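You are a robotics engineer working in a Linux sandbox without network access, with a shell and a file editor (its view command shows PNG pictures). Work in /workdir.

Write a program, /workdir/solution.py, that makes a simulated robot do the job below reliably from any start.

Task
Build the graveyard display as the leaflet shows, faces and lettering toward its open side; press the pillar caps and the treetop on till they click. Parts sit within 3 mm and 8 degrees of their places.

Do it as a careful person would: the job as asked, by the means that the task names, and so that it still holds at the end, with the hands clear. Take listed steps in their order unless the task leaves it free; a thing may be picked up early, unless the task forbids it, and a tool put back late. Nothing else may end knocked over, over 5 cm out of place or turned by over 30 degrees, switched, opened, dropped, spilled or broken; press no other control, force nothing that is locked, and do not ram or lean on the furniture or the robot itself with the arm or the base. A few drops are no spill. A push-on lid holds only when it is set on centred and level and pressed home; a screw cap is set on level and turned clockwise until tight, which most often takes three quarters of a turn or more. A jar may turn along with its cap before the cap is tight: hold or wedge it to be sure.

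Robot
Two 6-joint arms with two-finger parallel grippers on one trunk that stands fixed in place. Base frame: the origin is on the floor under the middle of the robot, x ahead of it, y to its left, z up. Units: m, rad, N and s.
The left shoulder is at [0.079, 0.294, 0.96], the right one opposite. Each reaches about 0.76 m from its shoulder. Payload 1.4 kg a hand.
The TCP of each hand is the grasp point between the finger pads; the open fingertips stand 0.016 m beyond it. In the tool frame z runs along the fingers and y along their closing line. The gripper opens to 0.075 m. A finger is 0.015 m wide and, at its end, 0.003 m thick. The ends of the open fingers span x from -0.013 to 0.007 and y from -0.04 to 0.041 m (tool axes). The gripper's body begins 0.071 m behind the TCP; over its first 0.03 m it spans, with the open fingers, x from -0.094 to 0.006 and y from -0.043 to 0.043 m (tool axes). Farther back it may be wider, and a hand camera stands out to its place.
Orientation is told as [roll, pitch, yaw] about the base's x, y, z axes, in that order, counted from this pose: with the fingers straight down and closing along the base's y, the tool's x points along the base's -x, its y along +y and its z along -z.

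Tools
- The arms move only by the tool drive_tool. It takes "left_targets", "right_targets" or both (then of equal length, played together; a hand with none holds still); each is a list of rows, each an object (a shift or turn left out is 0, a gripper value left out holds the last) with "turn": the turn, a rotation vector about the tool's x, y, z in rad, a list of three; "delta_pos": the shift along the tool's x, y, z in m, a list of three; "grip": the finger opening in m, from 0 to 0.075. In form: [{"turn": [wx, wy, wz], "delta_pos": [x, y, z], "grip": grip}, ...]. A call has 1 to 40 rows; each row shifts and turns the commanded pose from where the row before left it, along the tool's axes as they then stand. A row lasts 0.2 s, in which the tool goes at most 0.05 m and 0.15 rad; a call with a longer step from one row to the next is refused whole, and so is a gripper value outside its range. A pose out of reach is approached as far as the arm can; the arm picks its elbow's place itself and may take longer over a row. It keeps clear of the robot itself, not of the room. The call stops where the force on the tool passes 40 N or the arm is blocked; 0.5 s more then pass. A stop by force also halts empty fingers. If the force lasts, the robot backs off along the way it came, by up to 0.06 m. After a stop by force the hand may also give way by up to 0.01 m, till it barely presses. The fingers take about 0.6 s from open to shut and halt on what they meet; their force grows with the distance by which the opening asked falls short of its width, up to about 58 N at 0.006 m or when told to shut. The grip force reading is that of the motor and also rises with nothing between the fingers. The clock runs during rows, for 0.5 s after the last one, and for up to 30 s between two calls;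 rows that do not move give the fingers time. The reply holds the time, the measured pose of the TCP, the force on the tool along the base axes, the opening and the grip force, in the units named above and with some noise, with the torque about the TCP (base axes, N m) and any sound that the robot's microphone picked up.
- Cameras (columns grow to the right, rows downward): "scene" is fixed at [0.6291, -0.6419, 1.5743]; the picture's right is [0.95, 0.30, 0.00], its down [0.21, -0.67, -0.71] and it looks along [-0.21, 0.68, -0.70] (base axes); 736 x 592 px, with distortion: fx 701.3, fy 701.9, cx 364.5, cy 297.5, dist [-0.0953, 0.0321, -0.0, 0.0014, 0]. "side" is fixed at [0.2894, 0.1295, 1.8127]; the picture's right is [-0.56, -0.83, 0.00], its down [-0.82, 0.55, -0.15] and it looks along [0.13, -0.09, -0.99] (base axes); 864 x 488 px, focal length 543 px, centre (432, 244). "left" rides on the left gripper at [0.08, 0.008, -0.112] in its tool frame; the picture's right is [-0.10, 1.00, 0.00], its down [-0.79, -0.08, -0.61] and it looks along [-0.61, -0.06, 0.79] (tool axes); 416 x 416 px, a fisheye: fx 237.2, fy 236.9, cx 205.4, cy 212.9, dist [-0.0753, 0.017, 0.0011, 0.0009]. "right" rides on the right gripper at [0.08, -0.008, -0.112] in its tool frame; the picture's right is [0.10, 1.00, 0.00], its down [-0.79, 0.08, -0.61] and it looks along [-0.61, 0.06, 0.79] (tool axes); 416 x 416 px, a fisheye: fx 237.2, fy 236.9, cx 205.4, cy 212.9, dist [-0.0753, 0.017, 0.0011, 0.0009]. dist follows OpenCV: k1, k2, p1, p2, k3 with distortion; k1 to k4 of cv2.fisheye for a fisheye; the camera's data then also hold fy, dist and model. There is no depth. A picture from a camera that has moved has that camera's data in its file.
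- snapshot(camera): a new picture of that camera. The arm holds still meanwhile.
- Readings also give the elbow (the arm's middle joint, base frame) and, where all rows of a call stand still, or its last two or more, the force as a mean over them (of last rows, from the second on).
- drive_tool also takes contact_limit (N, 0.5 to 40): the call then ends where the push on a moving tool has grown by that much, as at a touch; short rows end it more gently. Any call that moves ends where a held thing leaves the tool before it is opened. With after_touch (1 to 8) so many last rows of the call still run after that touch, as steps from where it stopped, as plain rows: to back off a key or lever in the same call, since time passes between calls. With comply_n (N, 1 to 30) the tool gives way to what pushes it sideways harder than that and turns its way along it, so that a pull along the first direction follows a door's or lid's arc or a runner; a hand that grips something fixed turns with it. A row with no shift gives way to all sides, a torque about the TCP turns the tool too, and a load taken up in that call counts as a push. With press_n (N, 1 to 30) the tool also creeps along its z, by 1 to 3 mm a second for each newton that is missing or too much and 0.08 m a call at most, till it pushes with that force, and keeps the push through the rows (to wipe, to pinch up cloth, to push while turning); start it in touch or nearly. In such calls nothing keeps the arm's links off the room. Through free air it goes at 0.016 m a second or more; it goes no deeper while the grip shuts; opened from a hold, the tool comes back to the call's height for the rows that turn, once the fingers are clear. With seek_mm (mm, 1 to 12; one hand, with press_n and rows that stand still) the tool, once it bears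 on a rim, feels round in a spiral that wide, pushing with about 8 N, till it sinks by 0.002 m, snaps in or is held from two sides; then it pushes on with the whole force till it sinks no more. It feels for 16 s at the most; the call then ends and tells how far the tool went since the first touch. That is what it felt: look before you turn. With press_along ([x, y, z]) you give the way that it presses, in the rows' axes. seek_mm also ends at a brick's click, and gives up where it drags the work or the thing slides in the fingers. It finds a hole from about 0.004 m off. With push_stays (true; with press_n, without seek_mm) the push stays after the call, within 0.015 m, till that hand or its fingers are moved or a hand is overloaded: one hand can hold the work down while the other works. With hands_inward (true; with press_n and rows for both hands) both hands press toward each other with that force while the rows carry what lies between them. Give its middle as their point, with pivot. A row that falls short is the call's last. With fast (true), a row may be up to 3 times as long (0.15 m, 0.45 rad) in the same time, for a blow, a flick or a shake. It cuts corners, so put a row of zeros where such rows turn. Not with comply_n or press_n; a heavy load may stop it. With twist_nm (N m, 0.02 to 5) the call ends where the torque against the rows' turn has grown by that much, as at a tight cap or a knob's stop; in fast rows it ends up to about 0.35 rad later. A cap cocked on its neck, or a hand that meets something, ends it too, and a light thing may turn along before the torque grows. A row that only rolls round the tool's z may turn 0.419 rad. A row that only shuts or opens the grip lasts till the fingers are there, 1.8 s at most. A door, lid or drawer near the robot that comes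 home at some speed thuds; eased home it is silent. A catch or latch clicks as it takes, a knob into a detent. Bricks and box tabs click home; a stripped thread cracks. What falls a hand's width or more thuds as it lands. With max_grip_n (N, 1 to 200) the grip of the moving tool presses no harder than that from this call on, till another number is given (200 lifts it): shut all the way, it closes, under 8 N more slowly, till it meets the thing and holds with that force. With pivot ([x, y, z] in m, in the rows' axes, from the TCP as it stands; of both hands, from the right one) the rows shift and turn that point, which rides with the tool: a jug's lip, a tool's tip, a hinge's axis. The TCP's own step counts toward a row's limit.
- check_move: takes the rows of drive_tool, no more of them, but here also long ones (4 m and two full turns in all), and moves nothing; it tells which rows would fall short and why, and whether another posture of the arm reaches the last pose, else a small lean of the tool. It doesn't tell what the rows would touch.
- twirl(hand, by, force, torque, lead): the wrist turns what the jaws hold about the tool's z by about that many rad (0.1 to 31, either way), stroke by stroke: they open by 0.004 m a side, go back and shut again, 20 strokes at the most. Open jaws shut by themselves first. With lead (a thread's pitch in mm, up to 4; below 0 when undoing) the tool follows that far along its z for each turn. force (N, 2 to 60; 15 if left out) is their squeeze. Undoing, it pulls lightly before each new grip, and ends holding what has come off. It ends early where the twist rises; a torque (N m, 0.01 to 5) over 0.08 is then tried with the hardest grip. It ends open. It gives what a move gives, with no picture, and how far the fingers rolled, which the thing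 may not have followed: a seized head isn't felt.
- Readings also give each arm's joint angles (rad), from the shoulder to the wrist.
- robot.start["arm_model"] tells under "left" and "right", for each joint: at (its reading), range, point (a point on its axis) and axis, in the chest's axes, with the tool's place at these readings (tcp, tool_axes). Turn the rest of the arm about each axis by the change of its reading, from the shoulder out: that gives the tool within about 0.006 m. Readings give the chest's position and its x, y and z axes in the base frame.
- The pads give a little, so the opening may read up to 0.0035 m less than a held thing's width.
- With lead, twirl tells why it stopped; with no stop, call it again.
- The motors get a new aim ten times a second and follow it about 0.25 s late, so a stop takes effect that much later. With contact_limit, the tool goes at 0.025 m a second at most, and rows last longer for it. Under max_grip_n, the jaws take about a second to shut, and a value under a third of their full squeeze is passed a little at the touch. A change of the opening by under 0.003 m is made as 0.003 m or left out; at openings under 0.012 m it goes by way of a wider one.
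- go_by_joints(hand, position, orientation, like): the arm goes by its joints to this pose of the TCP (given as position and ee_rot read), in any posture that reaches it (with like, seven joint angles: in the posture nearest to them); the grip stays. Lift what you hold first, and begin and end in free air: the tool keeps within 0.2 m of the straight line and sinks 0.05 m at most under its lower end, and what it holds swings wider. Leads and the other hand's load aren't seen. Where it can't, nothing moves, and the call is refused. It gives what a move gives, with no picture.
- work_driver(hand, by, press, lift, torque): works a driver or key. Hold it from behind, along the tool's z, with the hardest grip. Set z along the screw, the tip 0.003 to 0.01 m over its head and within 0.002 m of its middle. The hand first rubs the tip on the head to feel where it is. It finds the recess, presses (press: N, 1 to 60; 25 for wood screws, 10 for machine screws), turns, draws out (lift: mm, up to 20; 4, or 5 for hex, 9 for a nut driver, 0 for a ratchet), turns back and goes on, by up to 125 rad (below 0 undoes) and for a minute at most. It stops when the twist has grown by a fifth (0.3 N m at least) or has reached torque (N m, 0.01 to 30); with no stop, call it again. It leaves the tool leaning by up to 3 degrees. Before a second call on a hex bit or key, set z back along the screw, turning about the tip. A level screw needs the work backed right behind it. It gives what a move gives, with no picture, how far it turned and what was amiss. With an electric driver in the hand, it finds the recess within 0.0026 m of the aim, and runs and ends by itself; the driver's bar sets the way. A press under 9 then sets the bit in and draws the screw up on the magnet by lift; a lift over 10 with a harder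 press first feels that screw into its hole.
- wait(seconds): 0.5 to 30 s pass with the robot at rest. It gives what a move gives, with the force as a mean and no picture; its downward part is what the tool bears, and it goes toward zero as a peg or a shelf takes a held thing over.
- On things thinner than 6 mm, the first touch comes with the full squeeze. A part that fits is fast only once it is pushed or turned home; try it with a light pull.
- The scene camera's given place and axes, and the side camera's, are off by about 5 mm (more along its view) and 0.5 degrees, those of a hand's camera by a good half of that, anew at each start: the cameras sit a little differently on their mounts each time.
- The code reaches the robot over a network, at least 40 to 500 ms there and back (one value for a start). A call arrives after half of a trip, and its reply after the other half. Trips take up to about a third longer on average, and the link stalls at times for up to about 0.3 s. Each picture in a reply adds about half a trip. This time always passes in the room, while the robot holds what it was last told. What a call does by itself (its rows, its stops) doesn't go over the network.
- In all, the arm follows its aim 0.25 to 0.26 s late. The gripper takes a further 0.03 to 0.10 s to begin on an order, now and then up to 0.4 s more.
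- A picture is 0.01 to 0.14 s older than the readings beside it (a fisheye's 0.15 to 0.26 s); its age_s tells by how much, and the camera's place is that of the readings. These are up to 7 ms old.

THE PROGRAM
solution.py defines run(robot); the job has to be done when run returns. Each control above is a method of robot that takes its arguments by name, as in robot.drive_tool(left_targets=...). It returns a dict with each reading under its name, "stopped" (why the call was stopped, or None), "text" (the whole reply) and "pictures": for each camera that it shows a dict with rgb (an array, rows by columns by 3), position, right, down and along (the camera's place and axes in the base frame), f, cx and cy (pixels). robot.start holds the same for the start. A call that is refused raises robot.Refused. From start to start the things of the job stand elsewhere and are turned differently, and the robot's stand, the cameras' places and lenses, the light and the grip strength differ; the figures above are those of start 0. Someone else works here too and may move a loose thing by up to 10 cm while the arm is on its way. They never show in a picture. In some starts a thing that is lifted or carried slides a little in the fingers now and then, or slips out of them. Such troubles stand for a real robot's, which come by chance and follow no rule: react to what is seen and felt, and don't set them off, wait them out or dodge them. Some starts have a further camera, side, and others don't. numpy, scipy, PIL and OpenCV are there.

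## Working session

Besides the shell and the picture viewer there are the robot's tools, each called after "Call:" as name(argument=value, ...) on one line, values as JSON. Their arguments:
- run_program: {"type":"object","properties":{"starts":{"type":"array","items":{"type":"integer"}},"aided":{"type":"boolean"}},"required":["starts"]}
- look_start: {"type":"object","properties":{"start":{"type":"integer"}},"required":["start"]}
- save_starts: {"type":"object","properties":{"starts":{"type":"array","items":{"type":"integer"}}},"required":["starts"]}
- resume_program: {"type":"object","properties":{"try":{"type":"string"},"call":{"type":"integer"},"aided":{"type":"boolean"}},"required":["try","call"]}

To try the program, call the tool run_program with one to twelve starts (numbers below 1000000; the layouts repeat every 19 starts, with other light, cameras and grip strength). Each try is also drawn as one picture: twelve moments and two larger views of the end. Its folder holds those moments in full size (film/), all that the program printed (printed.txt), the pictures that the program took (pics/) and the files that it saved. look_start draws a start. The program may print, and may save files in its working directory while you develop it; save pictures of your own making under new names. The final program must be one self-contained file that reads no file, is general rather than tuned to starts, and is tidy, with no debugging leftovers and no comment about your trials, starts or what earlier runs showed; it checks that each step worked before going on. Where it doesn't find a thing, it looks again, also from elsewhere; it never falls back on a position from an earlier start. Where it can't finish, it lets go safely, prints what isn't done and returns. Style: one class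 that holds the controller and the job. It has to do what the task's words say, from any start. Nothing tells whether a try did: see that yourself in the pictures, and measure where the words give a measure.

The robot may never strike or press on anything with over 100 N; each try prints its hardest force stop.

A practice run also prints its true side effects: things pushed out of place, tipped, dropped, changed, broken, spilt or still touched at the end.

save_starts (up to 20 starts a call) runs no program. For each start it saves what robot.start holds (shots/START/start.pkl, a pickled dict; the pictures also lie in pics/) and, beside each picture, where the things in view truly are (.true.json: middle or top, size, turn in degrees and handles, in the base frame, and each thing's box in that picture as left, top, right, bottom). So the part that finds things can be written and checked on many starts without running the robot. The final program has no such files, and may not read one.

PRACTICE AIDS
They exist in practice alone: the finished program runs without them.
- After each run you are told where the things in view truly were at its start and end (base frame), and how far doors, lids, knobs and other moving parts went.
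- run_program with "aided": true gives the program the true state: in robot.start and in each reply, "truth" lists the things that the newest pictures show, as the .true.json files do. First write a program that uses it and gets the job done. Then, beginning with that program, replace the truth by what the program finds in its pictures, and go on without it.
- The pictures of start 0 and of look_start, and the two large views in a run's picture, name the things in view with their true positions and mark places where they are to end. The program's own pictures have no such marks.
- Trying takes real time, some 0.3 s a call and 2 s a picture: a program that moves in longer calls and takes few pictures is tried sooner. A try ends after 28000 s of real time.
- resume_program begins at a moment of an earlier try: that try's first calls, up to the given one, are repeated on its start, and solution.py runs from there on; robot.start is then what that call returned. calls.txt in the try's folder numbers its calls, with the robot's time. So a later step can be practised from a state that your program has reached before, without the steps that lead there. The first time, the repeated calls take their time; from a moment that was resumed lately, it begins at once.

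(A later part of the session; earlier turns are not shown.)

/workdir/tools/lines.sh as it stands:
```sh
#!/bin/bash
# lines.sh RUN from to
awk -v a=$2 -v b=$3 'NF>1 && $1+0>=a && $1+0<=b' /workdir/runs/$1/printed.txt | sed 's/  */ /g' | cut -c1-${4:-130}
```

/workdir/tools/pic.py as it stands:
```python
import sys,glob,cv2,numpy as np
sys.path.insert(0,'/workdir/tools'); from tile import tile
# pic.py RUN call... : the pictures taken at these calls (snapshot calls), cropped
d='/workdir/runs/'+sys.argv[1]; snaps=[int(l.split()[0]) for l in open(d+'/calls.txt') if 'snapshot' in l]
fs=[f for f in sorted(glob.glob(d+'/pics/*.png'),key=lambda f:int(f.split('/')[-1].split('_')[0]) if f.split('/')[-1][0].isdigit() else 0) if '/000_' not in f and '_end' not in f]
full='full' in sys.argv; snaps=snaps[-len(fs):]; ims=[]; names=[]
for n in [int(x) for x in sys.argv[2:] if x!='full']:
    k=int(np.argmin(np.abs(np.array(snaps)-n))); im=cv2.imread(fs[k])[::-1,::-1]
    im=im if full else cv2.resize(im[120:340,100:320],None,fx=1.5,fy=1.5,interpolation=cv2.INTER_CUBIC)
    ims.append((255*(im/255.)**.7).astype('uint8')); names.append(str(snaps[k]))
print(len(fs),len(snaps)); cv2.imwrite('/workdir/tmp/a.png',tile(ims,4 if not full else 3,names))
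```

View /workdir/tmp/a.png

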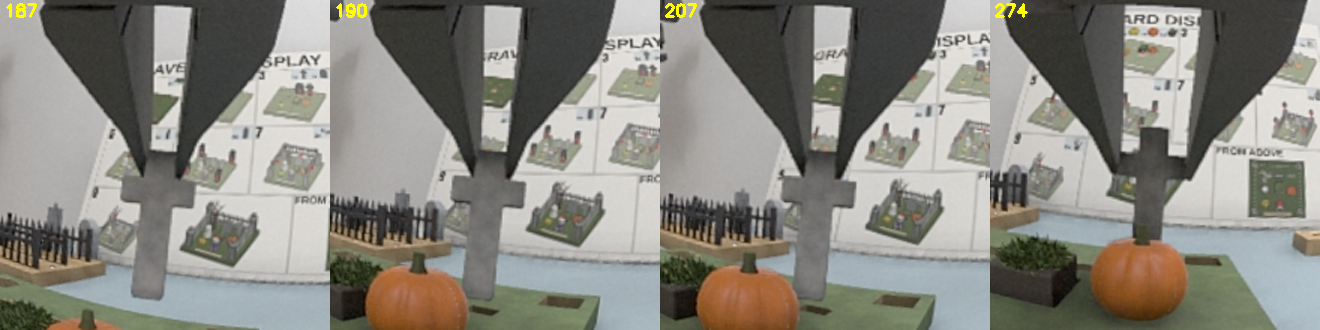

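```bash
cd /workdir && grep -n "LOW_VIEW\|HIGH_VIEW" src/*.py | head; tools/lines.sh 058_start216 224 520 170 | grep -v -E "opinion|rack q|stand q|PLACED (mound|orange|yellow)" | head -150
```

```text
src/c_vision2.py:143:LOW_VIEW, HIGH_VIEW = 70 * MM, 110 * MM
src/f_find.py:41:            if self.in_sight(view, self.plinth) < 1500 or height < LOW_VIEW:
src/f_find.py:46:        if height < HIGH_VIEW:
src/g_plan.py:100:            shared += 5 * (tools[:, 2] @ CAMERA_MOUNTS[1][:, 3] + seat.depth + 0.007 < TABLE + LOW_VIEW)
226 plinth q0.11 s0.9 b0.83 
228 plinth q0.14 s1.4 b0.78 
230 plinth q0.11 s1.2 b0.83 
232 plinth q0.12 s3.0 b0.78 
234 plinth q0.09 s2.1 b0.83 
234 FOUND cross [589.9 -259.9 744.0] up [0.0 1.0 0.0] yaw 83 [3441.9 5242.1 4320.8] 
234 PLAN t648 cpu63 cross [589.9 -259.9] right cost 25.8 to [381.4 41.0] tilts 26 26 w28 z42 lean False
236 cross q0.09 s0.8 b0.65 
238 landed [-0.6 -0.6 0.4 -0.1 -0.1 -0.4] [-2.7 0.1 0.0]
239 grip 26.8 of 28.0, 50.0 N
241 cross q0.11 s0.8 b1.00 held [38.9 -0.0 -2.0]
243 cross q0.07 s1.6 b1.00 held [38.6 -0.0 -1.5]
247 cross q0.18 s1.1 b0.60 
247 PLAN t682 cpu70 cross [378.6 40.1] right cost 18.5 to [614.2 -235.6] tilts 20 20 w28 z42 lean False
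250 cross q0.10 s0.6 b0.48 
252 landed [-0.4 0.3 1.0 0.0 0.0 0.0] [-1.0 -0.7 0.8]
253 grip 26.8 of 28.0, 50.0 N
255 cross q0.08 s2.6 b1.00 held [-35.9 0.0 30.9]
257 cross q0.12 s0.5 b1.00 held [-37.1 -0.3 29.9]
261 cross q0.08 s0.7 b0.67 
261 PLAN t722 cpu72 cross [613.0 -235.0] right cost 12.8 to cross tilts 31 60 w28 z42 lean False
264 cross q0.05 s0.5 b0.70 
266 landed [-1.1 -1.0 0.7 -0.2 -0.1 -0.0] [-1.7 0.4 0.6]
267 grip 26.8 of 28.0, 49.9 N
269 cross q0.06 s2.3 b1.00 held [34.6 0.0 37.2]
271 cross q0.17 s1.7 b1.00 held [35.6 -0.2 38.0]
271 plinth q0.13 s1.7 b0.69 
273 hover [-2.4 -0.8 5.9] aside [0.0 0.0] F 0.56
274 cross q0.22 s1.7 b1.00 held [35.7 -0.2 38.5]
274 TROUBLE the cross's place is not in sight
277 plinth q0.11 s0.7 b0.81 
279 plinth q0.11 s1.6 b0.79 
281 plinth q0.12 s1.0 b0.82 
283 plinth q0.10 s1.4 b0.81 
283 PLAN t786 cpu77 cross [540.5 -67.4] right cost 6.5 to cross tilts 24 59 w28 z43 lean False
285 cross q0.17 s2.2 b1.00 held [35.8 -0.2 38.5]
285 plinth q0.13 s2.4 b0.69 
287 hover [-1.6 -0.6 6.9] aside [0.0 0.0] F 0.32
288 cross q0.22 s1.2 b1.00 held [35.5 -0.2 39.0]
288 TROUBLE the cross's place is not in sight
291 plinth q0.12 s0.6 b0.79 
293 plinth q0.16 s1.5 b0.72 
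296 plinth q0.11 s1.7 b0.82 
299 plinth q0.13 s1.4 b0.76 
299 PLAN t838 cpu80 aside cross [545.2 -102.8] right cost 1.8 to [614.2 -235.6] tilts 32 33 w28 z43 lean False
301 cross q0.05 s0.7 b1.00 held [35.5 -0.2 39.1]
305 cross q0.07 s1.1 b0.68 
305 PLAN t851 cpu81 cross [614.2 -236.9] right cost 13.9 to cross tilts 30 60 w28 z42 lean False
307 cross q0.05 s1.0 b0.68 
309 landed [-0.4 -0.8 0.7 -0.1 -0.1 0.1] [-2.6 -0.2 1.6]
310 grip 26.8 of 28.0, 49.6 N
312 cross q0.05 s1.8 b1.00 held [34.9 0.0 37.5]
314 cross q0.17 s1.5 b1.00 held [35.5 -0.2 38.0]
314 plinth q0.14 s1.8 b0.68 
316 hover [-0.6 -1.0 7.1] aside [0.0 0.0] F 0.3
317 cross q0.19 s1.0 b1.00 held [35.5 -0.2 38.4]
317 TROUBLE the cross's place is not in sight
320 plinth q0.12 s1.2 b0.82 
322 plinth q0.11 s1.5 b0.79 
324 plinth q0.11 s1.2 b0.81 
326 plinth q0.12 s2.2 b0.80 
326 PLAN t914 cpu86 cross [496.2 -84.7] right cost 6.4 to cross tilts 30 58 w28 z43 lean False
328 cross q0.15 s1.2 b1.00 held [35.7 -0.2 38.1]
328 plinth q0.13 s2.1 b0.68 
330 hover [-1.9 -1.0 5.7] aside [0.0 0.0] F 0.39
331 cross q0.21 s0.5 b1.00 held [35.6 -0.2 38.3]
331 TROUBLE the cross's place is not in sight
334 plinth q0.11 s3.4 b0.81 
336 plinth q0.12 s2.4 b0.78 
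338 plinth q0.11 s0.4 b0.79 
340 plinth q0.10 s2.1 b0.78 
340 PLAN t960 cpu90 aside cross [542.9 -45.1] right cost 2.0 to [614.2 -235.7] tilts 23 33 w28 z43 lean False
342 cross q0.05 s0.4 b1.00 held [35.6 -0.1 38.1]
346 cross q0.07 s0.9 b0.67 
346 PLAN t974 cpu90 cross [615.1 -236.6] right cost 11.3 to cross tilts 31 60 w28 z42 lean False
348 cross q0.05 s1.0 b0.70 
350 landed [-0.2 -0.7 1.1 0.1 -0.1 -0.1] [-1.6 -0.4 1.1]
351 grip 26.8 of 28.0, 49.8 N
353 cross q0.05 s2.0 b1.00 held [34.1 0.0 37.9]
354 ! stopped in row 39 (right hand): the held thing left the tool; the commanded pose is now the measured one ['stopped in row 39 (right hand): the held thing left the t
355 TROUBLE the cross has slipped out of the fingers
358 plinth q0.17 s1.5 b0.81 
360 plinth q0.19 s1.2 b0.79 
362 plinth q0.19 s1.7 b0.74 
364 plinth q0.13 s2.6 b0.94 
367 plinth q0.40 s1.8 b0.64 
369 plinth q0.34 s1.3 b0.69 
372 plinth q0.15 s2.5 b0.84 
372 FOUND cross [506.5 -129.7 760.0] up [0.0 1.0 0.0] yaw 140 [437.6 1982.2 1316.5] 
372 PLAN t1051 cpu104 cross [506.5 -129.7] right cost 22.6 to [381.3 40.8] tilts 13 13 w28 z42 lean False
374 cross q0.43 s3.6 b0.28 
374 TROUBLE there is no room for the hand
376 PLAN t1070 cpu111 cross [505.3 -129.1] right cost 64.8 to [595.3 -288.9] tilts 11 21 w28 z42 lean True
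378 cross q0.47 s3.9 b0.42 
380 landed [-1.8 0.3 3.3 -0.1 0.4 0.2] [0.0 -0.6 3.8]
382 landed [-2.9 -0.9 3.0 -0.3 0.7 0.0] [2.1 0.1 5.1]
384 landed [0.4 0.5 3.0 0.1 0.3 -0.3] [-2.3 -1.0 3.8]
385 grip 13.4 of 28.0, 11.6 N
387 TROUBLE the fingers did not get the cross
390 plinth q0.15 s1.1 b0.83 
392 plinth q0.24 s2.0 b0.75 
394 plinth q0.26 s2.2 b0.73 
396 plinth q0.19 s0.6 b0.80 
399 plinth q0.34 s1.3 b0.61 
401 plinth q0.25 s0.8 b0.76 
403 plinth q0.28 s1.2 b0.75 
405 plinth q0.19 s2.3 b0.85 
408 plinth q0.26 s1.9 b0.75 
408 FOUND cross [546.8 -83.9 760.0] up [0.0 1.0 0.0] yaw -62 [1384.7 4016.7 2937.3] 
408 PLAN t1163 cpu124 cross [546.8 -83.9] right cost 24.4 to [410.2 40.8] tilts 8 8 w12 z26 lean False
410 cross q0.49 s4.0 b0.34 
410 TROUBLE there is no room for the hand
412 PLAN t1181 cpu130 cross [546.0 -84.6] right cost 19.4 to [609.1 -234.0] tilts 19 19 w12 z26 lean False
414 cross q0.44 s3.4 b0.53 
416 landed [1.1 1.7 1.1 0.4 -0.6 -0.1] [-1.5 -1.1 0.7]
419 landed [2.8 0.6 4.6 0.4 -1.1 0.0] [0.0 0.6 0.3]
421 landed [-0.6 2.1 12.1 0.2 -1.2 0.2] [-3.6 -1.4 4.4]
422 TROUBLE the fingers do not get to the cross
426 plinth q0.20 s1.6 b0.77 
428 plinth q0.18 s1.8 b0.81 
430 plinth q0.17 s1.5 b0.81 
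433 plinth q0.32 s2.1 b0.67 
435 plinth q0.20 s2.4 b0.90 
437 plinth q0.29 s1.1 b0.71 
440 plinth q0.21 s1.4 b0.78 
442 plinth q0.27 s1.4 b0.67 
444 FOUND cross [554.1 -83.1 760.0] up [0.0 1.0 0.0] yaw -67 [1284.7 3380.9 2556.3] 
444 PLAN t1279 cpu143 cross [554.1 -83.1] right cost 22.9 to [410.2 40.9] tilts 12 12 w12 z26 lean False
446 cross q0.32 s3.9 b0.54 
446 TROUBLE there is no room for the hand
448 PLAN t1298 cpu149 cross [558.7 -84.4] right cost 37.0 to [608.2 -233.1] tilts 17 25 w12 z26 lean True
450 cross q0.29 s2.8 b0.51 
452 landed [-4.2 -1.0 2.9 -0.3 0.6 0.1] [-1.9 0.2 2.6]
454 landed [0.6 1.1 9.9 0.1 -0.1 0.1] [-2.0 -0.9 4.8]
455 TROUBLE the fingers do not get to the cross
459 plinth q0.18 s2.5 b0.78 
461 plinth q0.18 s0.7 b0.78 
464 plinth q0.33 s1.1 b0.66 
466 plinth q0.35 s0.8 b0.63 
468 plinth q0.38 s0.6 b0.66 
471 plinth q0.26 s3.6 b0.76 
473 plinth q0.21 s1.0 b0.75 
475 plinth q0.20 s1.5 b0.74 
477 plinth q0.18 s3.0 b0.78 
477 FOUND cross [568.0 -74.4 760.0] up [0.0 1.0 0.0] yaw -74 [2279.8 5802.3 4680.9] 
477 PLAN t1384 cpu162 cross [568.0 -74.4] right cost 19.0 to [613.9 -235.6] tilts 20 20 w28 z42 lean False
479 cross q0.14 s1.0 b0.71 
481 landed [-1.5 -0.5 -1.3 0.1 0.5 -0.2] [-1.7 -0.9 1.3]
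484 landed [0.1 -0.1 1.6 0.1 0.3 -0.4] [-1.0 -0.7 1.0]
485 grip 26.8 of 28.0, 49.9 N
```

```bash
cd /workdir && tools/lines.sh 058_start218 432 580 190 | grep -v -E "opinion|rack q|stand q|PLACED (mound|orange|yellow)" | head -190
```

```text
432 hover [-0.6 0.2 7.3] aside [0.0 0.0] F 0.23
433 pillar q0.10 s0.5 b1.00 held [5.4 0.3 40.6]
433 plinth q0.21 s0.6 b0.49 
435 hover [-0.7 0.6 -0.5] aside [0.0 0.0] F -0.9
436 try [0.2 0.7 -8.8] aside [0.0 0.0] F 0.5
438 pillar q0.11 s0.5 b1.00 held [5.5 0.3 40.4]
438 down [0.3 0.5 0.3] aside [0.0 0.0] F 5.46
441 plinth q0.20 s1.1 b0.55 
441 pillar q0.11 s0.7 b0.56 
441 PLACED front left pillar [0.0 0.1 0.1 -0.2 -0.1 0.0] True
441 PLAN t961 cpu70 front right pillar [804.3 232.2] left cost 10.9 to [440.5 -238.2] tilts 70 70 w25 z54 lean False
443 pillar q0.17 s2.2 b0.36 
443 TROUBLE there is no room for the hand
445 PLAN t974 cpu73 front right pillar [802.8 228.4] left cost 13.8 to [440.7 -238.0] tilts 70 70 w25 z54 lean True
447 pillar q0.13 s2.1 b0.36 
449 landed [0.2 0.7 1.4 -0.1 -0.3 -0.1] [-2.9 -0.9 0.8]
450 grip 24.4 of 25.0, 12.2 N
452 pull 2.50 24.40 12.50 [10.4 -0.3 47.0 -0.1 -4.5 -0.3]
455 pillar q0.13 s0.8 b1.00 held [55.8 -0.0 28.9]
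458 pillar q0.25 s1.1 b1.00 held [54.7 1.1 30.8]
462 pillar q0.20 s0.8 b0.47 
462 PLAN t1012 cpu76 front right pillar [440.8 -236.8] right cost 0.6 to front right pillar tilts 0 0 w18 z37 lean False
465 pillar q0.11 s1.6 b0.74 
467 landed [-0.6 -0.6 -0.7 -0.2 0.1 -0.2] [1.3 0.0 0.1]
468 grip 17.4 of 18.0, 58.9 N
470 pillar q0.17 s1.3 b1.00 held [-2.8 0.0 39.2]
472 pillar q0.15 s0.8 b1.00 held [-2.8 -0.2 39.2]
472 plinth q0.13 s1.0 b0.55 
474 hover [-1.0 -0.8 6.1] aside [0.0 0.0] F -0.26
475 pillar q0.15 s1.0 b1.00 held [-2.7 -0.3 39.2]
475 plinth q0.13 s1.4 b0.56 
477 hover [-0.7 -0.3 1.2] aside [0.0 0.0] F 0.4
478 try [0.3 -0.2 -7.2] aside [0.0 0.0] F 0.8
480 pillar q0.16 s0.9 b1.00 held [-2.7 -0.4 39.2]
480 down [0.5 -0.0 -0.2] aside [0.0 0.0] F 3.81
483 plinth q0.14 s0.8 b0.59 
483 pillar q0.13 s1.2 b0.56 
483 PLACED front right pillar [0.1 -0.2 -0.0 0.4 0.4 0.4] True
483 PLAN t1054 cpu79 back fence [608.4 201.7] left cost 3.0 to back fence tilts 41 40 w4 z39 lean True
486 fence q0.26 s1.6 b0.65 
488 landed [1.0 1.0 1.3 0.0 -0.1 0.2] [-1.9 -0.3 -0.3]
489 ! stopped in row 1 (left hand): the held thing left the tool; the commanded pose is now the measured one ['stopped in row 1 (left hand): the held thing left the tool; the commanded pose 
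489 grip 3.7 of 4.0, 7.8 N
490 pull 2.50 3.70 8.70 [0.8 -0.3 5.7 -0.2 -0.0 -0.0]
491 pull 3.20 3.70 8.20 [0.9 -0.3 6.9 -0.3 -0.0 0.0]
492 pull 3.90 3.70 7.80 [2.9 -1.5 12.0 -0.6 -0.5 -0.1]
493 pull 4.60 3.70 7.70 [9.8 -3.8 22.6 -1.3 -2.4 -0.2]
496 swing 0 0 0.00
496 fence q0.32 s1.0 b1.00 held [25.2 0.0 42.0]
498 swing 0 0 0.00
498 fence q0.37 s0.4 b1.00 held [24.4 -0.0 42.9]
498 plinth q0.20 s1.3 b0.49 
498 pillar q0.13 s0.8 b0.70 
498 pillar q0.38 s1.3 b0.78 
500 hover [0.1 -0.2 4.9] aside [0.0 0.0] F 0.11
501 swing 0 0 0.00
501 fence q0.43 s1.3 b1.00 held [24.5 0.0 42.7]
501 plinth q0.19 s1.0 b0.49 
501 pillar q0.13 s0.2 b0.67 
501 pillar q0.30 s1.1 b0.71 
504 hover [0.1 0.1 -0.7] aside [0.0 0.0] F -0.7
505 try [0.6 0.4 -5.5] aside [0.0 0.0] F -1.3
509 down [1.0 -0.2 -1.1] aside [0.0 0.0] F 2.63
512 plinth q0.21 s1.8 b0.48 
512 fence q0.39 s2.0 b0.48 
512 PLACED back fence [0.1 0.3 0.0 0.9 0.1 -0.5] True
512 PLAN t1119 cpu84 left fence [646.7 201.6] left cost 3.9 to left fence tilts 27 20 w4 z39 lean True
514 fence q0.49 s3.8 b0.61 
516 landed [-1.9 0.6 -1.9 0.0 0.5 0.3] [-3.5 0.7 0.5]
519 landed [-0.1 -0.4 -0.3 -0.0 0.5 0.2] [-2.2 0.2 0.0]
520 grip 4.8 of 4.0, 13.2 N
521 pull 2.50 4.80 12.80 [0.2 -0.3 0.6 -0.2 -0.0 0.1]
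522 pull 3.20 4.80 12.40 [0.5 -0.2 1.2 -0.1 -0.1 0.1]
523 pull 3.90 4.80 12.20 [0.3 0.0 1.6 -0.1 -0.0 0.1]
524 pull 4.60 4.40 11.80 [0.4 0.1 1.9 -0.1 -0.1 0.1]
525 pull 5.30 4.40 12.00 [0.4 0.1 1.9 -0.1 -0.1 0.1]
526 ! stopped in row 5 (left hand): the held thing left the tool; the commanded pose is now the measured one ['stopped in row 5 (left hand): the held thing left the tool; the commanded pose 
527 pull 6.00 1.90 0.00 [20.4 -3.4 28.8 -1.0 -5.2 -0.0]
530 TROUBLE the fence has slipped out of the fingers
535 plinth q0.33 s0.7 b0.46 
537 plinth q0.29 s1.7 b0.44 
537 FOUND fence [634.3 195.4 756.6] up [0.0 1.0 0.0] yaw 90 [7292.2 9108.6 8301.4] 
537 PLAN t1167 cpu87 left fence [684.7 201.5] left cost 7.3 to left fence tilts 37 30 w4 z39 lean True
539 fence q0.32 s2.5 b0.82 
541 landed [0.7 0.7 0.1 -0.3 -0.2 -0.1] [-2.3 0.7 0.5]
542 grip 5.6 of 4.0, 18.6 N
543 pull 2.50 5.60 18.30 [0.1 -0.1 1.5 -0.1 0.1 -0.0]
544 pull 3.20 5.60 18.50 [0.0 0.3 2.0 -0.1 0.1 0.0]
545 pull 3.90 5.20 18.20 [-0.1 0.7 2.4 -0.1 0.2 0.1]
546 pull 4.60 5.20 17.00 [0.2 0.9 2.9 -0.1 0.3 0.1]
547 pull 5.30 5.20 16.90 [-0.1 0.8 2.8 -0.0 0.3 0.1]
548 pull 6.00 5.20 16.40 [-0.1 0.8 2.8 -0.0 0.3 0.1]
549 pull 6.70 5.20 15.70 [-0.3 1.2 3.2 -0.0 0.4 0.1]
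550 pull 7.40 5.20 15.80 [0.0 0.9 6.7 -0.2 0.2 0.1]
551 ! stopped in row 5 (left hand): the held thing left the tool; the commanded pose is now the measured one ['stopped in row 5 (left hand): the held thing left the tool; the commanded pose 
552 pull 2 3.00 59.20 [-0.7 -0.5 11.1 -0.6 -1.3 -0.0]
553 pull 2.70 3.00 58.80 [4.7 -1.5 23.4 -0.6 -2.8 -0.2]
556 swing 0 0 0.00
556 fence q0.30 s0.5 b1.00 held [20.0 0.0 46.7]
558 swing 0 0 0.00
558 fence q0.34 s2.6 b1.00 held [19.5 0.1 46.9]
558 plinth q0.25 s1.0 b0.46 
558 pillar q0.17 s1.3 b0.47 
558 pillar q0.14 s0.4 b0.68 
560 hover [0.6 -0.9 7.5] aside [0.0 0.0] F -0.2
561 swing 0 0 0.00
561 fence q0.40 s2.2 b1.00 held [19.0 0.0 47.6]
561 plinth q0.25 s0.6 b0.45 
561 pillar q0.15 s1.0 b0.46 
561 pillar q0.19 s1.0 b0.65 
563 hover [-0.3 -0.0 0.9] aside [0.0 0.0] F 1.6
564 try [0.3 0.8 -8.1] aside [0.0 0.0] F 1.1
568 swing 0 0 0.00
568 fence q0.28 s1.3 b1.00 held [19.1 -0.0 48.1]
568 down [0.0 0.3 1.3] aside [0.0 0.0] F 0.55
571 plinth q0.24 s0.7 b0.46 
571 fence q0.19 s1.0 b0.53 
571 PLACED left fence [0.1 0.4 -0.0 0.6 0.3 -0.7] True
571 TROUBLE no way to move the fence
577 plinth q0.51 s1.7 b0.43 
577 FOUND fence [632.9 196.1 756.6] up [0.0 1.0 0.0] yaw 89 [5765.7 7196.6 6735.1] 
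577 TROUBLE no way to move the fence
577 TROUBLE no way to move the fence
579 plinth q0.37 s0.6 b0.47 
```

```bash
cd /workdir && tools/lines.sh 058_start215 290 600 190 | grep -v -E "opinion|rack q|stand q|plinth q|PLACED (mound|orange|yellow)" | head -120
```

```text
291 ghost q0.10 s0.6 b0.73 
291 signs ghost 10 0.00 0.00
293 ghost q0.04 s0.8 b0.85 
293 signs ghost 0 0.00 0.00
293 PLAN t665 cpu56 aside ghost [745.1 -189.3] right cost 8.5 to [399.6 3.1] tilts 50 50 w22 z20 lean False
295 ghost q0.04 s0.7 b0.67 
297 landed [0.4 1.3 2.1 0.1 -0.3 -0.1] [-3.3 -0.6 0.5]
300 landed [-0.0 0.9 0.7 -0.1 -0.4 0.0] [-3.3 0.3 -0.1]
301 grip 19.9 of 22.0, 49.7 N
302 ! stopped in row 6 (right hand): the held thing left the tool; the commanded pose is now the measured one ['stopped in row 6 (right hand): the held thing left the tool; the commanded pos
303 TROUBLE the ghost has slipped out of the fingers
311 FOUND ghost [737.3 -192.9 751.7] up [0.0 1.0 0.0] yaw -30 [1769.4 2464.2 2315.9] 
313 ghost q0.20 s1.8 b0.75 
313 signs ghost 205 1.45 0.02
313 ghost q0.28 s0.7 b0.67 
313 FACED ghost 166.24
313 PLAN t705 cpu63 ghost [738.5 -192.9] right cost 31.7 to [415.1 14.8] tilts 40 40 w22 z20 lean False
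315 ghost q0.30 s1.5 b0.75 
317 landed [0.1 1.3 0.1 0.1 -0.1 -0.1] [-2.9 0.3 1.0]
318 grip 17.9 of 22.0, 50.3 N
319 ! stopped in row 5 (right hand): the held thing left the tool; the commanded pose is now the measured one ['stopped in row 5 (right hand): the held thing left the tool; the commanded pos
320 TROUBLE the ghost has slipped out of the fingers
328 FOUND ghost [734.2 -195.1 751.7] up [-1.0 0.0 0.0] yaw -136 [1978.8 2678.5 2474.9] 
330 ghost q0.17 s3.4 b0.63 
330 signs ghost 5 0.28 0.14
332 ghost q0.13 s1.6 b0.70 
332 signs ghost 355 1.34 0.49
332 ghost q0.23 s1.3 b0.63 
332 FACED ghost -136.38
332 TROUBLE no way to move the ghost
333 TROUBLE no way to move the ghost
343 FOUND ghost [733.1 -195.8 751.7] up [-1.0 0.0 0.0] yaw -138 [1559.9 2294.2 2143.1] 
345 ghost q0.17 s3.8 b0.66 
345 signs ghost 350 0.72 0.28
345 ghost q0.35 s0.7 b0.55 
345 FACED ghost -149.43
345 TROUBLE no way to move the ghost
346 TROUBLE no way to move the ghost
361 FOUND ghost [730.8 -192.8 751.7] up [-1.0 0.0 0.0] yaw -130 [1311.0 2087.9 1951.6] 
364 ghost q0.12 s3.1 b0.70 
364 signs ghost 355 0.36 0.16
366 ghost q0.13 s2.1 b0.65 
366 signs ghost 355 1.49 0.36
366 ghost q0.20 s1.4 b0.60 
366 FACED ghost -139.08
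366 TROUBLE no way to move the ghost
366 TROUBLE no way to move the ghost
381 FOUND ghost [730.4 -194.7 751.7] up [-1.0 0.0 0.0] yaw -134 [1034.4 1647.1 1496.3] 
384 ghost q0.12 s2.8 b0.70 
384 signs ghost 350 0.78 0.22
384 ghost q0.25 s1.6 b0.64 
384 FACED ghost -144.75
384 TROUBLE no way to move the ghost
384 PLAN t948 cpu143 ghost:pillar [435.5 281.0] left cost 0.3 to [402.8 262.9] tilts 10 10 w18 z24 lean False
387 pillar q0.09 s0.3 b0.60 
389 landed [-2.2 2.0 -3.0 0.4 0.5 0.4] [-1.0 0.6 0.4]
392 landed [-2.1 1.5 -1.7 0.4 0.7 0.3] [-1.7 0.0 0.0]
395 landed [-0.8 0.4 -1.3 0.3 0.7 0.3] [-1.5 -0.4 -0.3]
396 grip 17.4 of 18.0, 49.6 N
398 pillar q0.10 s1.8 b1.00 held [1.2 -0.0 26.1]
400 pillar q0.08 s0.6 b1.00 held [2.2 -0.1 26.2]
404 pillar q0.07 s0.5 b0.71 
404 PLAN t1001 cpu155 ghost:pillar [400.3 263.7] left cost 0.3 to [402.8 262.9] tilts 0 0 w18 z24 lean False
406 pillar q0.10 s1.5 b0.70 
408 landed [-2.0 1.8 -2.2 0.3 0.7 0.1] [-0.5 -0.6 1.0]
411 landed [-0.5 1.7 -1.8 0.3 0.6 0.4] [0.4 0.6 0.3]
412 grip 17.2 of 18.0, 49.7 N
414 pillar q0.16 s2.0 b1.00 held [-3.7 0.0 25.8]
416 pillar q0.16 s0.9 b1.00 held [-4.3 0.1 25.4]
420 pillar q0.10 s0.9 b0.62 
420 TROUBLE no way to move the ghost
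442 FOUND ghost [732.9 -196.4 751.7] up [-1.0 0.0 0.0] yaw -135 [1021.7 1460.4 1395.9] 
445 ghost q0.11 s3.4 b0.68 
445 signs ghost 355 0.81 0.14
445 ghost q0.17 s1.7 b0.62 
445 FACED ghost -135.84
445 TROUBLE no way to move the ghost
446 TROUBLE no way to move the ghost
466 FOUND ghost [732.4 -195.2 751.7] up [-1.0 0.0 0.0] yaw -135 [1524.0 2316.6 2132.3] 
468 ghost q0.15 s3.2 b0.69 
468 signs ghost 355 0.32 0.22
470 ghost q0.23 s2.1 b0.62 
470 signs ghost 0 1.30 0.34
470 ghost q0.18 s1.3 b0.61 
470 FACED ghost -141.19
470 TROUBLE no way to move the ghost
470 TROUBLE no way to move the ghost
490 FOUND ghost [731.1 -193.3 751.7] up [-1.0 0.0 0.0] yaw -135 [1274.8 2142.4 1989.4] 
492 ghost q0.14 s3.3 b0.70 
492 signs ghost 355 0.33 0.19
494 ghost q0.20 s1.2 b0.64 
494 signs ghost 0 1.23 0.31
494 ghost q0.23 s0.8 b0.61 
494 FACED ghost -138.97
494 TROUBLE no way to move the ghost
494 TROUBLE no way to move the ghost
514 FOUND ghost [731.6 -197.2 751.7] up [-1.0 0.0 0.0] yaw -134 [1019.7 1639.5 1541.2] 
516 ghost q0.20 s3.2 b0.55 
516 signs ghost 350 0.95 0.17
516 ghost q0.35 s1.6 b0.45 
516 FACED ghost -155.28
516 TROUBLE no way to move the ghost
516 TROUBLE no way to move the ghost
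536 FOUND ghost [732.4 -196.4 751.7] up [-1.0 0.0 0.0] yaw -139 [1583.7 2322.4 2180.6] 
538 ghost q0.13 s3.5 b0.69 
538 signs ghost 0 0.60 0.28
540 ghost q0.13 s0.7 b0.64 
540 signs ghost 355 1.14 0.49
540 ghost q0.19 s1.3 b0.59 
540 FACED ghost -142.25
540 TROUBLE no way to move the ghost
540 TROUBLE no way to move the ghost
561 FOUND ghost [729.7 -195.8 751.7] up [-1.0 0.0 0.0] yaw -136 [1292.2 2033.4 1892.3] 
564 ghost q0.20 s2.9 b0.67 
564 signs ghost 345 1.08 0.13
564 ghost q0.26 s1.3 b0.53 
564 FACED ghost -147.62
564 TROUBLE no way to move the ghost
564 TROUBLE no way to move the ghost
584 FOUND ghost [730.1 -193.9 751.7] up [-1.0 0.0 0.0] yaw -130 [1296.9 1967.5 1827.9] 
```

```bash
cd /workdir && tools/lines.sh 058_start215 584 720 190 | grep -v -E "opinion|rack q|stand q|plinth q|PLACED (mound|orange|yellow)" | head -50; tools/lines.sh 058_start215 270 292 190 | head -30; python tools/pic.py 058_start215 295 311 315 332
```

```text
584 FOUND ghost [730.1 -193.9 751.7] up [-1.0 0.0 0.0] yaw -130 [1296.9 1967.5 1827.9] 
586 ghost q0.15 s2.6 b0.68 
586 signs ghost 0 0.85 0.26
586 ghost q0.16 s0.9 b0.69 
586 FACED ghost -137.27
586 PLAN t1666 cpu310 ghost [731.3 -193.9] right cost 51.9 to [445.8 -163.3] tilts 42 39 w22 z12 lean True
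588 ghost q0.17 s1.8 b0.79 
590 landed [-0.0 0.2 1.9 0.3 -0.2 0.3] [-3.3 -0.5 1.5]
591 grip 22.3 of 22.0, 11.0 N
595 ghost q0.22 s1.7 b1.00 held [-10.7 0.0 19.1]
597 ghost q0.15 s0.9 b1.00 held [-11.4 0.8 19.2]
601 ghost q0.18 s0.6 b0.82 
601 PLAN t1699 cpu314 ghost [445.3 -162.6] right cost 4.9 to [426.9 -167.7] tilts 51 43 w22 z20 lean False
603 ghost q0.23 s2.8 b0.76 
605 landed [-1.6 -0.3 -0.9 -0.2 -0.0 -0.1] [0.3 0.6 1.1]
606 grip 20.2 of 22.0, 50.7 N
608 ghost q0.28 s3.2 b1.00 held [-15.8 0.0 25.6]
610 ghost q0.18 s2.6 b1.00 held [-14.3 0.1 27.7]
614 ghost q0.07 s0.8 b0.86 
614 PLAN t1730 cpu316 ghost [427.2 -166.7] left cost 1.6 to ghost tilts 30 30 w22 z12 lean False
617 ghost q0.05 s0.2 b0.64 
619 landed [0.1 0.7 -1.0 -0.2 -0.0 0.6] [-1.9 2.9 0.8]
620 grip 22.1 of 22.0, 49.8 N
622 ghost q0.16 s0.7 b1.00 held [5.1 -0.0 19.7]
624 ghost q0.13 s0.8 b1.00 held [5.3 -0.0 19.7]
626 hover [-1.5 0.8 5.7] aside [0.0 0.0] F 0.07
627 ghost q0.10 s0.9 b1.00 held [5.5 -0.0 19.8]
629 hover [-0.8 -0.9 0.0] aside [0.0 0.0] F 0.3
630 try [-0.4 -0.6 -7.7] aside [0.0 0.0] F 0.7
632 ghost q0.08 s1.1 b1.00 held [5.6 -0.1 19.8]
632 down [0.6 -0.7 -0.3] aside [0.0 0.0] F 5.5
635 ghost q0.09 s1.5 b0.40 
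635 PLACED ghost [0.1 0.1 0.2 -0.4 0.3 -1.2] True
635 PLAN t1778 cpu318 trunk [605.5 -151.6] right cost 1.6 to trunk tilts 40 40 w14 z54 lean False
638 trunk q0.22 s3.0 b0.58 
640 landed [-0.3 0.1 0.4 0.1 -0.1 -0.1] [-2.4 -0.6 -0.1]
641 grip 12.3 of 14.0, 50.0 N
643 trunk q0.22 s3.0 b1.00 held [34.9 -0.0 52.3]
645 trunk q0.19 s1.0 b1.00 held [31.4 0.4 54.0]
647 hover [-0.5 0.6 7.1] aside [0.0 0.0] F -0.37
648 trunk q0.18 s1.0 b1.00 held [31.1 0.2 54.4]
650 hover [0.2 -0.6 0.4] aside [0.0 0.0] F 0.1
651 try [0.7 -0.3 -5.7] aside [0.0 0.0] F 0.4
653 trunk q0.16 s0.4 b1.00 held [31.2 0.3 54.5]
653 down [1.5 0.6 -0.5] aside [0.0 0.0] F 4.78
656 trunk q0.17 s2.1 b0.59 
656 PLACED trunk [0.2 0.1 -0.1 -1.3 0.1 -0.0] True
666 PLACED trunk [0.3 0.1 -1.1 -1.6 -1.1 -0.0] True 4 4
666 PLACED ghost [0.2 0.3 0.3 -0.9 0.3 -2.4] True 4 4
666 PLACED doll [0.2 0.1 0.2 0.6 0.7 1.0] True 4 4
271 doll q0.43 s0.7 b1.00 held [3.8 -0.0 24.9]
273 doll q0.44 s0.7 b1.00 held [3.6 0.0 24.9]
273 plinth q0.11 s1.4 b0.70 
275 hover [-2.7 2.2 6.0] aside [0.0 0.0] F 0.15
276 doll q0.41 s0.7 b1.00 held [3.7 0.0 24.9]
276 plinth q0.13 s0.6 b0.65 
278 hover [-0.7 -0.8 1.4] aside [0.0 0.0] F -0.2
279 try [0.4 -1.0 -7.9] aside [0.0 0.0] F 0.8
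281 doll q0.43 s0.5 b1.00 held [3.9 0.0 24.8]
281 down [0.1 -0.4 0.1] aside [0.0 0.0] F 5.69
284 plinth q0.18 s2.1 b0.66 
284 doll q0.44 s1.3 b0.43 
284 PLACED doll [0.1 0.1 0.1 -0.3 0.6 1.0] True
287 stand q0.41 s2.4 b0.57 
287 ghost q0.08 s0.6 b0.87 
287 signs ghost 30 0.00 0.00
289 ghost q0.08 s0.9 b0.83 
289 signs ghost 0 0.00 0.00
291 stand q0.24 s1.1 b0.42 
291 ghost q0.10 s0.6 b0.73 
291 signs ghost 10 0.00 0.00
319 319
```

View /workdir/tmp/a.png

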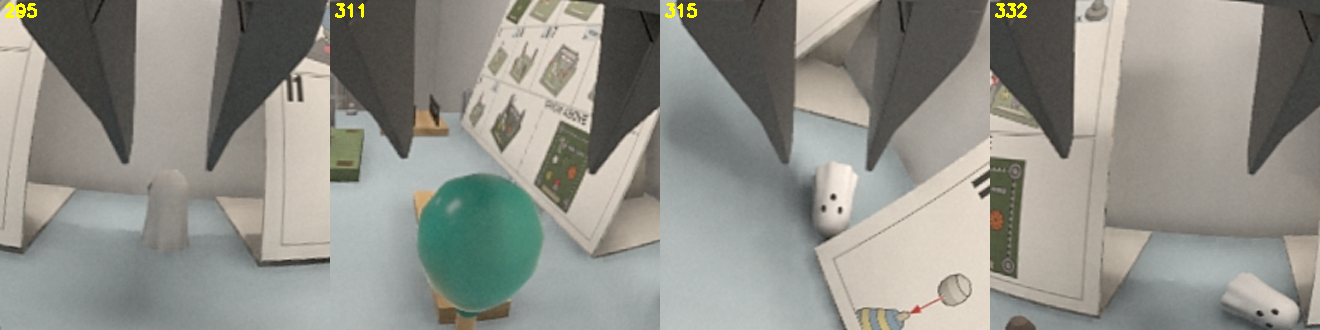

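```bash
cd /workdir && tools/lines.sh 058_start213 425 560 150 | grep -v -E "opinion|rack q|stand q|plinth q|pillar q|swing 0 0" | head -120
```

```text
426 swing 8 0 26.17
426 fence q0.31 s1.9 b1.00 held [-10.4 -0.6 52.2]
428 hover [-0.6 -1.6 7.0] aside [0.0 0.0] F 0.11
429 swing 8 0 14.05
429 fence q0.50 s4.6 b1.00 held [-11.4 -0.6 53.2]
431 hover [1.0 1.2 4.1] aside [0.0 0.0] F 1.2
432 try [2.0 1.6 -0.9] aside [0.0 0.0] F 1.8
435 hover [-0.0 1.2 1.6] aside [0.0 0.0] F 0.9
436 try [1.7 1.6 -0.7] aside [0.0 0.0] F 2.2
439 hover [-0.1 -0.0 1.3] aside [0.0 -0.2] F 0.5
440 try [1.0 -0.0 -1.8] aside [0.0 -0.2] F 3.2
443 hover [-0.2 -0.4 0.9] aside [0.0 -0.8] F -0.3
444 try [1.1 -0.3 -1.8] aside [0.0 -0.8] F 3.5
447 hover [0.7 -0.4 2.6] aside [0.0 -1.2] F 0.0
448 try [0.7 -0.5 -1.9] aside [0.0 -1.2] F 3.7
451 hover [-0.6 -0.5 8.1] aside [-0.2 -1.2] F -0.03
452 swing -4 -4 48.90
452 fence q0.41 s3.6 b1.00 held [-3.7 2.0 45.3]
454 hover [2.4 -1.3 8.8] aside [0.0 0.0] F 3.1
456 hover [1.9 -0.9 8.9] aside [0.0 0.0] F 3.2
458 hover [1.2 0.2 8.7] aside [0.0 0.0] F 3.2
459 try [3.6 0.1 8.2] aside [0.0 0.0] F 7.9
461 hover [-1.3 -0.2 8.5] aside [0.0 0.0] F 3.9
462 try [0.5 -0.2 8.0] aside [0.0 0.0] F 5.9
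464 hover [0.1 -0.2 8.1] aside [0.0 0.2] F 3.6
465 try [5.0 -0.2 7.3] aside [0.0 0.2] F 8.1
468 hover [-1.9 1.6 8.7] aside [-0.2 0.8] F 0.61
469 swing -4 0 12.21
469 fence q0.57 s3.8 b1.00 held [-3.3 2.8 45.2]
471 hover [-0.2 -0.7 8.2] aside [0.0 -0.5] F 3.1
472 try [1.2 -0.9 7.8] aside [0.0 -0.5] F 6.8
474 hover [0.3 -0.0 8.1] aside [0.0 -0.2] F 4.3
475 try [2.9 -0.0 7.8] aside [0.0 -0.2] F 7.7
477 hover [2.1 -0.9 7.8] aside [-0.2 -0.5] F 4.1
479 hover [0.5 -0.5 7.9] aside [-0.2 -0.5] F 1.7
480 try [2.5 -0.5 7.2] aside [-0.2 -0.5] F 6.7
482 hover [0.2 0.7 7.5] aside [-0.5 -0.2] F 1.8
483 try [2.1 0.8 6.6] aside [-0.5 -0.2] F 7.0
484 TROUBLE the fence does not go in
485 PLAN t1000 cpu89 aside fence [514.8 354.2] left cost 1.0 to slot 1 tilts 4 4 w5 z38 lean False
488 fence q0.49 s2.4 b1.00 held [-2.3 2.4 45.2]
490 hover [-0.2 -0.7 7.7] aside [0.0 0.0] F 0.16
491 fence q0.38 s2.6 b1.00 held [-1.9 2.2 45.4]
493 hover [-1.3 0.3 0.3] aside [0.0 0.0] F 0.5
494 try [-1.1 0.4 -2.6] aside [0.0 0.0] F 4.5
497 hover [3.1 2.1 8.8] aside [0.0 0.0] F 3.0
499 hover [2.3 0.7 8.9] aside [0.0 0.0] F 4.1
501 hover [0.7 0.4 8.6] aside [0.0 0.0] F 3.3
502 try [3.2 0.7 8.1] aside [0.0 0.0] F 6.2
504 hover [1.3 0.6 8.6] aside [0.0 -0.2] F 3.0
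505 try [1.9 0.5 8.0] aside [0.0 -0.2] F 7.7
508 hover [-1.7 -0.7 7.0] aside [0.0 -0.2] F -0.14
509 swing 4 0 10.60
509 fence q0.42 s1.7 b1.00 held [-1.7 1.7 43.8]
511 hover [-1.8 -1.3 0.1] aside [0.0 -0.2] F 0.4
514 hover [-1.4 -0.2 0.9] aside [0.0 -0.2] F 0.7
515 try [-0.6 -0.2 -1.4] aside [0.0 -0.2] F 3.4
518 hover [-0.6 -1.0 0.4] aside [0.0 -0.2] F -0.7
519 try [-0.0 -0.9 -1.5] aside [0.0 -0.2] F 5.9
522 hover [3.2 1.2 8.2] aside [0.2 0.2] F 3.9
524 hover [-0.5 -0.1 4.8] aside [0.2 0.2] F 1.0
525 try [-0.5 -0.4 3.0] aside [0.2 0.2] F 5.6
528 hover [1.8 1.0 10.9] aside [0.2 0.5] F 1.24
529 fence q0.41 s2.8 b1.00 held [-1.5 1.6 43.8]
531 hover [-1.7 -1.8 1.0] aside [0.2 -0.5] F -0.4
534 hover [0.7 -0.4 8.1] aside [0.5 -0.5] F 4.2
535 try [1.5 -0.4 8.0] aside [0.5 -0.5] F 6.3
537 hover [-1.2 -1.8 -0.2] aside [0.0 -1.0] F 0.6
538 try [-0.4 -1.4 -1.7] aside [0.0 -1.0] F 6.2
541 hover [-0.8 -0.5 -1.1] aside [0.2 0.8] F 0.5
542 try [-0.0 0.1 -1.9] aside [0.2 0.8] F 4.8
545 hover [2.9 1.9 8.0] aside [0.2 1.2] F 3.5
546 TROUBLE the fence does not go in
547 PLAN t1113 cpu95 aside fence [515.6 353.2] left cost 0.8 to slot 1 tilts 5 5 w5 z36 lean False
549 swing 12 12 103.08
549 fence q0.40 s2.8 b1.00 held [1.7 0.8 44.4]
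551 hover [-0.6 -0.4 8.0] aside [0.0 0.0] F 0.22
552 fence q0.31 s1.0 b1.00 held [0.7 0.4 44.8]
554 hover [0.4 0.5 3.6] aside [0.0 0.0] F 1.6
555 try [0.9 1.1 1.6] aside [0.0 0.0] F 4.7
558 hover [-0.0 -0.1 1.9] aside [-0.2 -0.2] F 0.6
559 try [0.7 1.0 -0.1] aside [-0.2 -0.2] F 3.2
```

```bash
cd /workdir && tools/lines.sh 058_start213 408 427 170 | grep -v -E "opinion|rack q|stand q" | head -50; python tools/pic.py 058_start213 423 426 429 452 469 488 549 552
```

```text
408 hover [-0.9 -1.0 -0.5] aside [0.0 0.0] F -0.1
409 try [-0.4 -1.2 -3.6] aside [0.0 0.0] F 1.3
411 swing -12 -12 194.93
411 fence q0.29 s3.1 b1.00 held [4.4 -0.6 47.8]
411 down [-0.3 -0.4 30.0] aside [0.0 0.0] F 2.03
415 hover [0.0 -0.9 2.2] aside [0.0 0.0] F 1.0
416 try [0.4 -1.0 -2.2] aside [0.0 0.0] F 1.7
419 hover [0.2 0.2 -1.1] aside [-0.2 0.2] F 0.2
420 try [2.0 -0.6 -3.1] aside [-0.2 0.2] F 0.9
422 swing -12 -12 393.84
422 fence q0.34 s2.1 b1.00 held [-6.7 -0.6 51.6]
422 down [19.8 -0.2 35.1] aside [-0.2 0.2] F 1.66
423 TROUBLE there is no room for the hand
424 PLAN t888 cpu82 right fence [491.7 116.0] left cost 3.4 to slot 1 tilts 8 15 w5 z45 lean False
426 swing 8 0 26.17
426 fence q0.31 s1.9 b1.00 held [-10.4 -0.6 52.2]
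176 176
```

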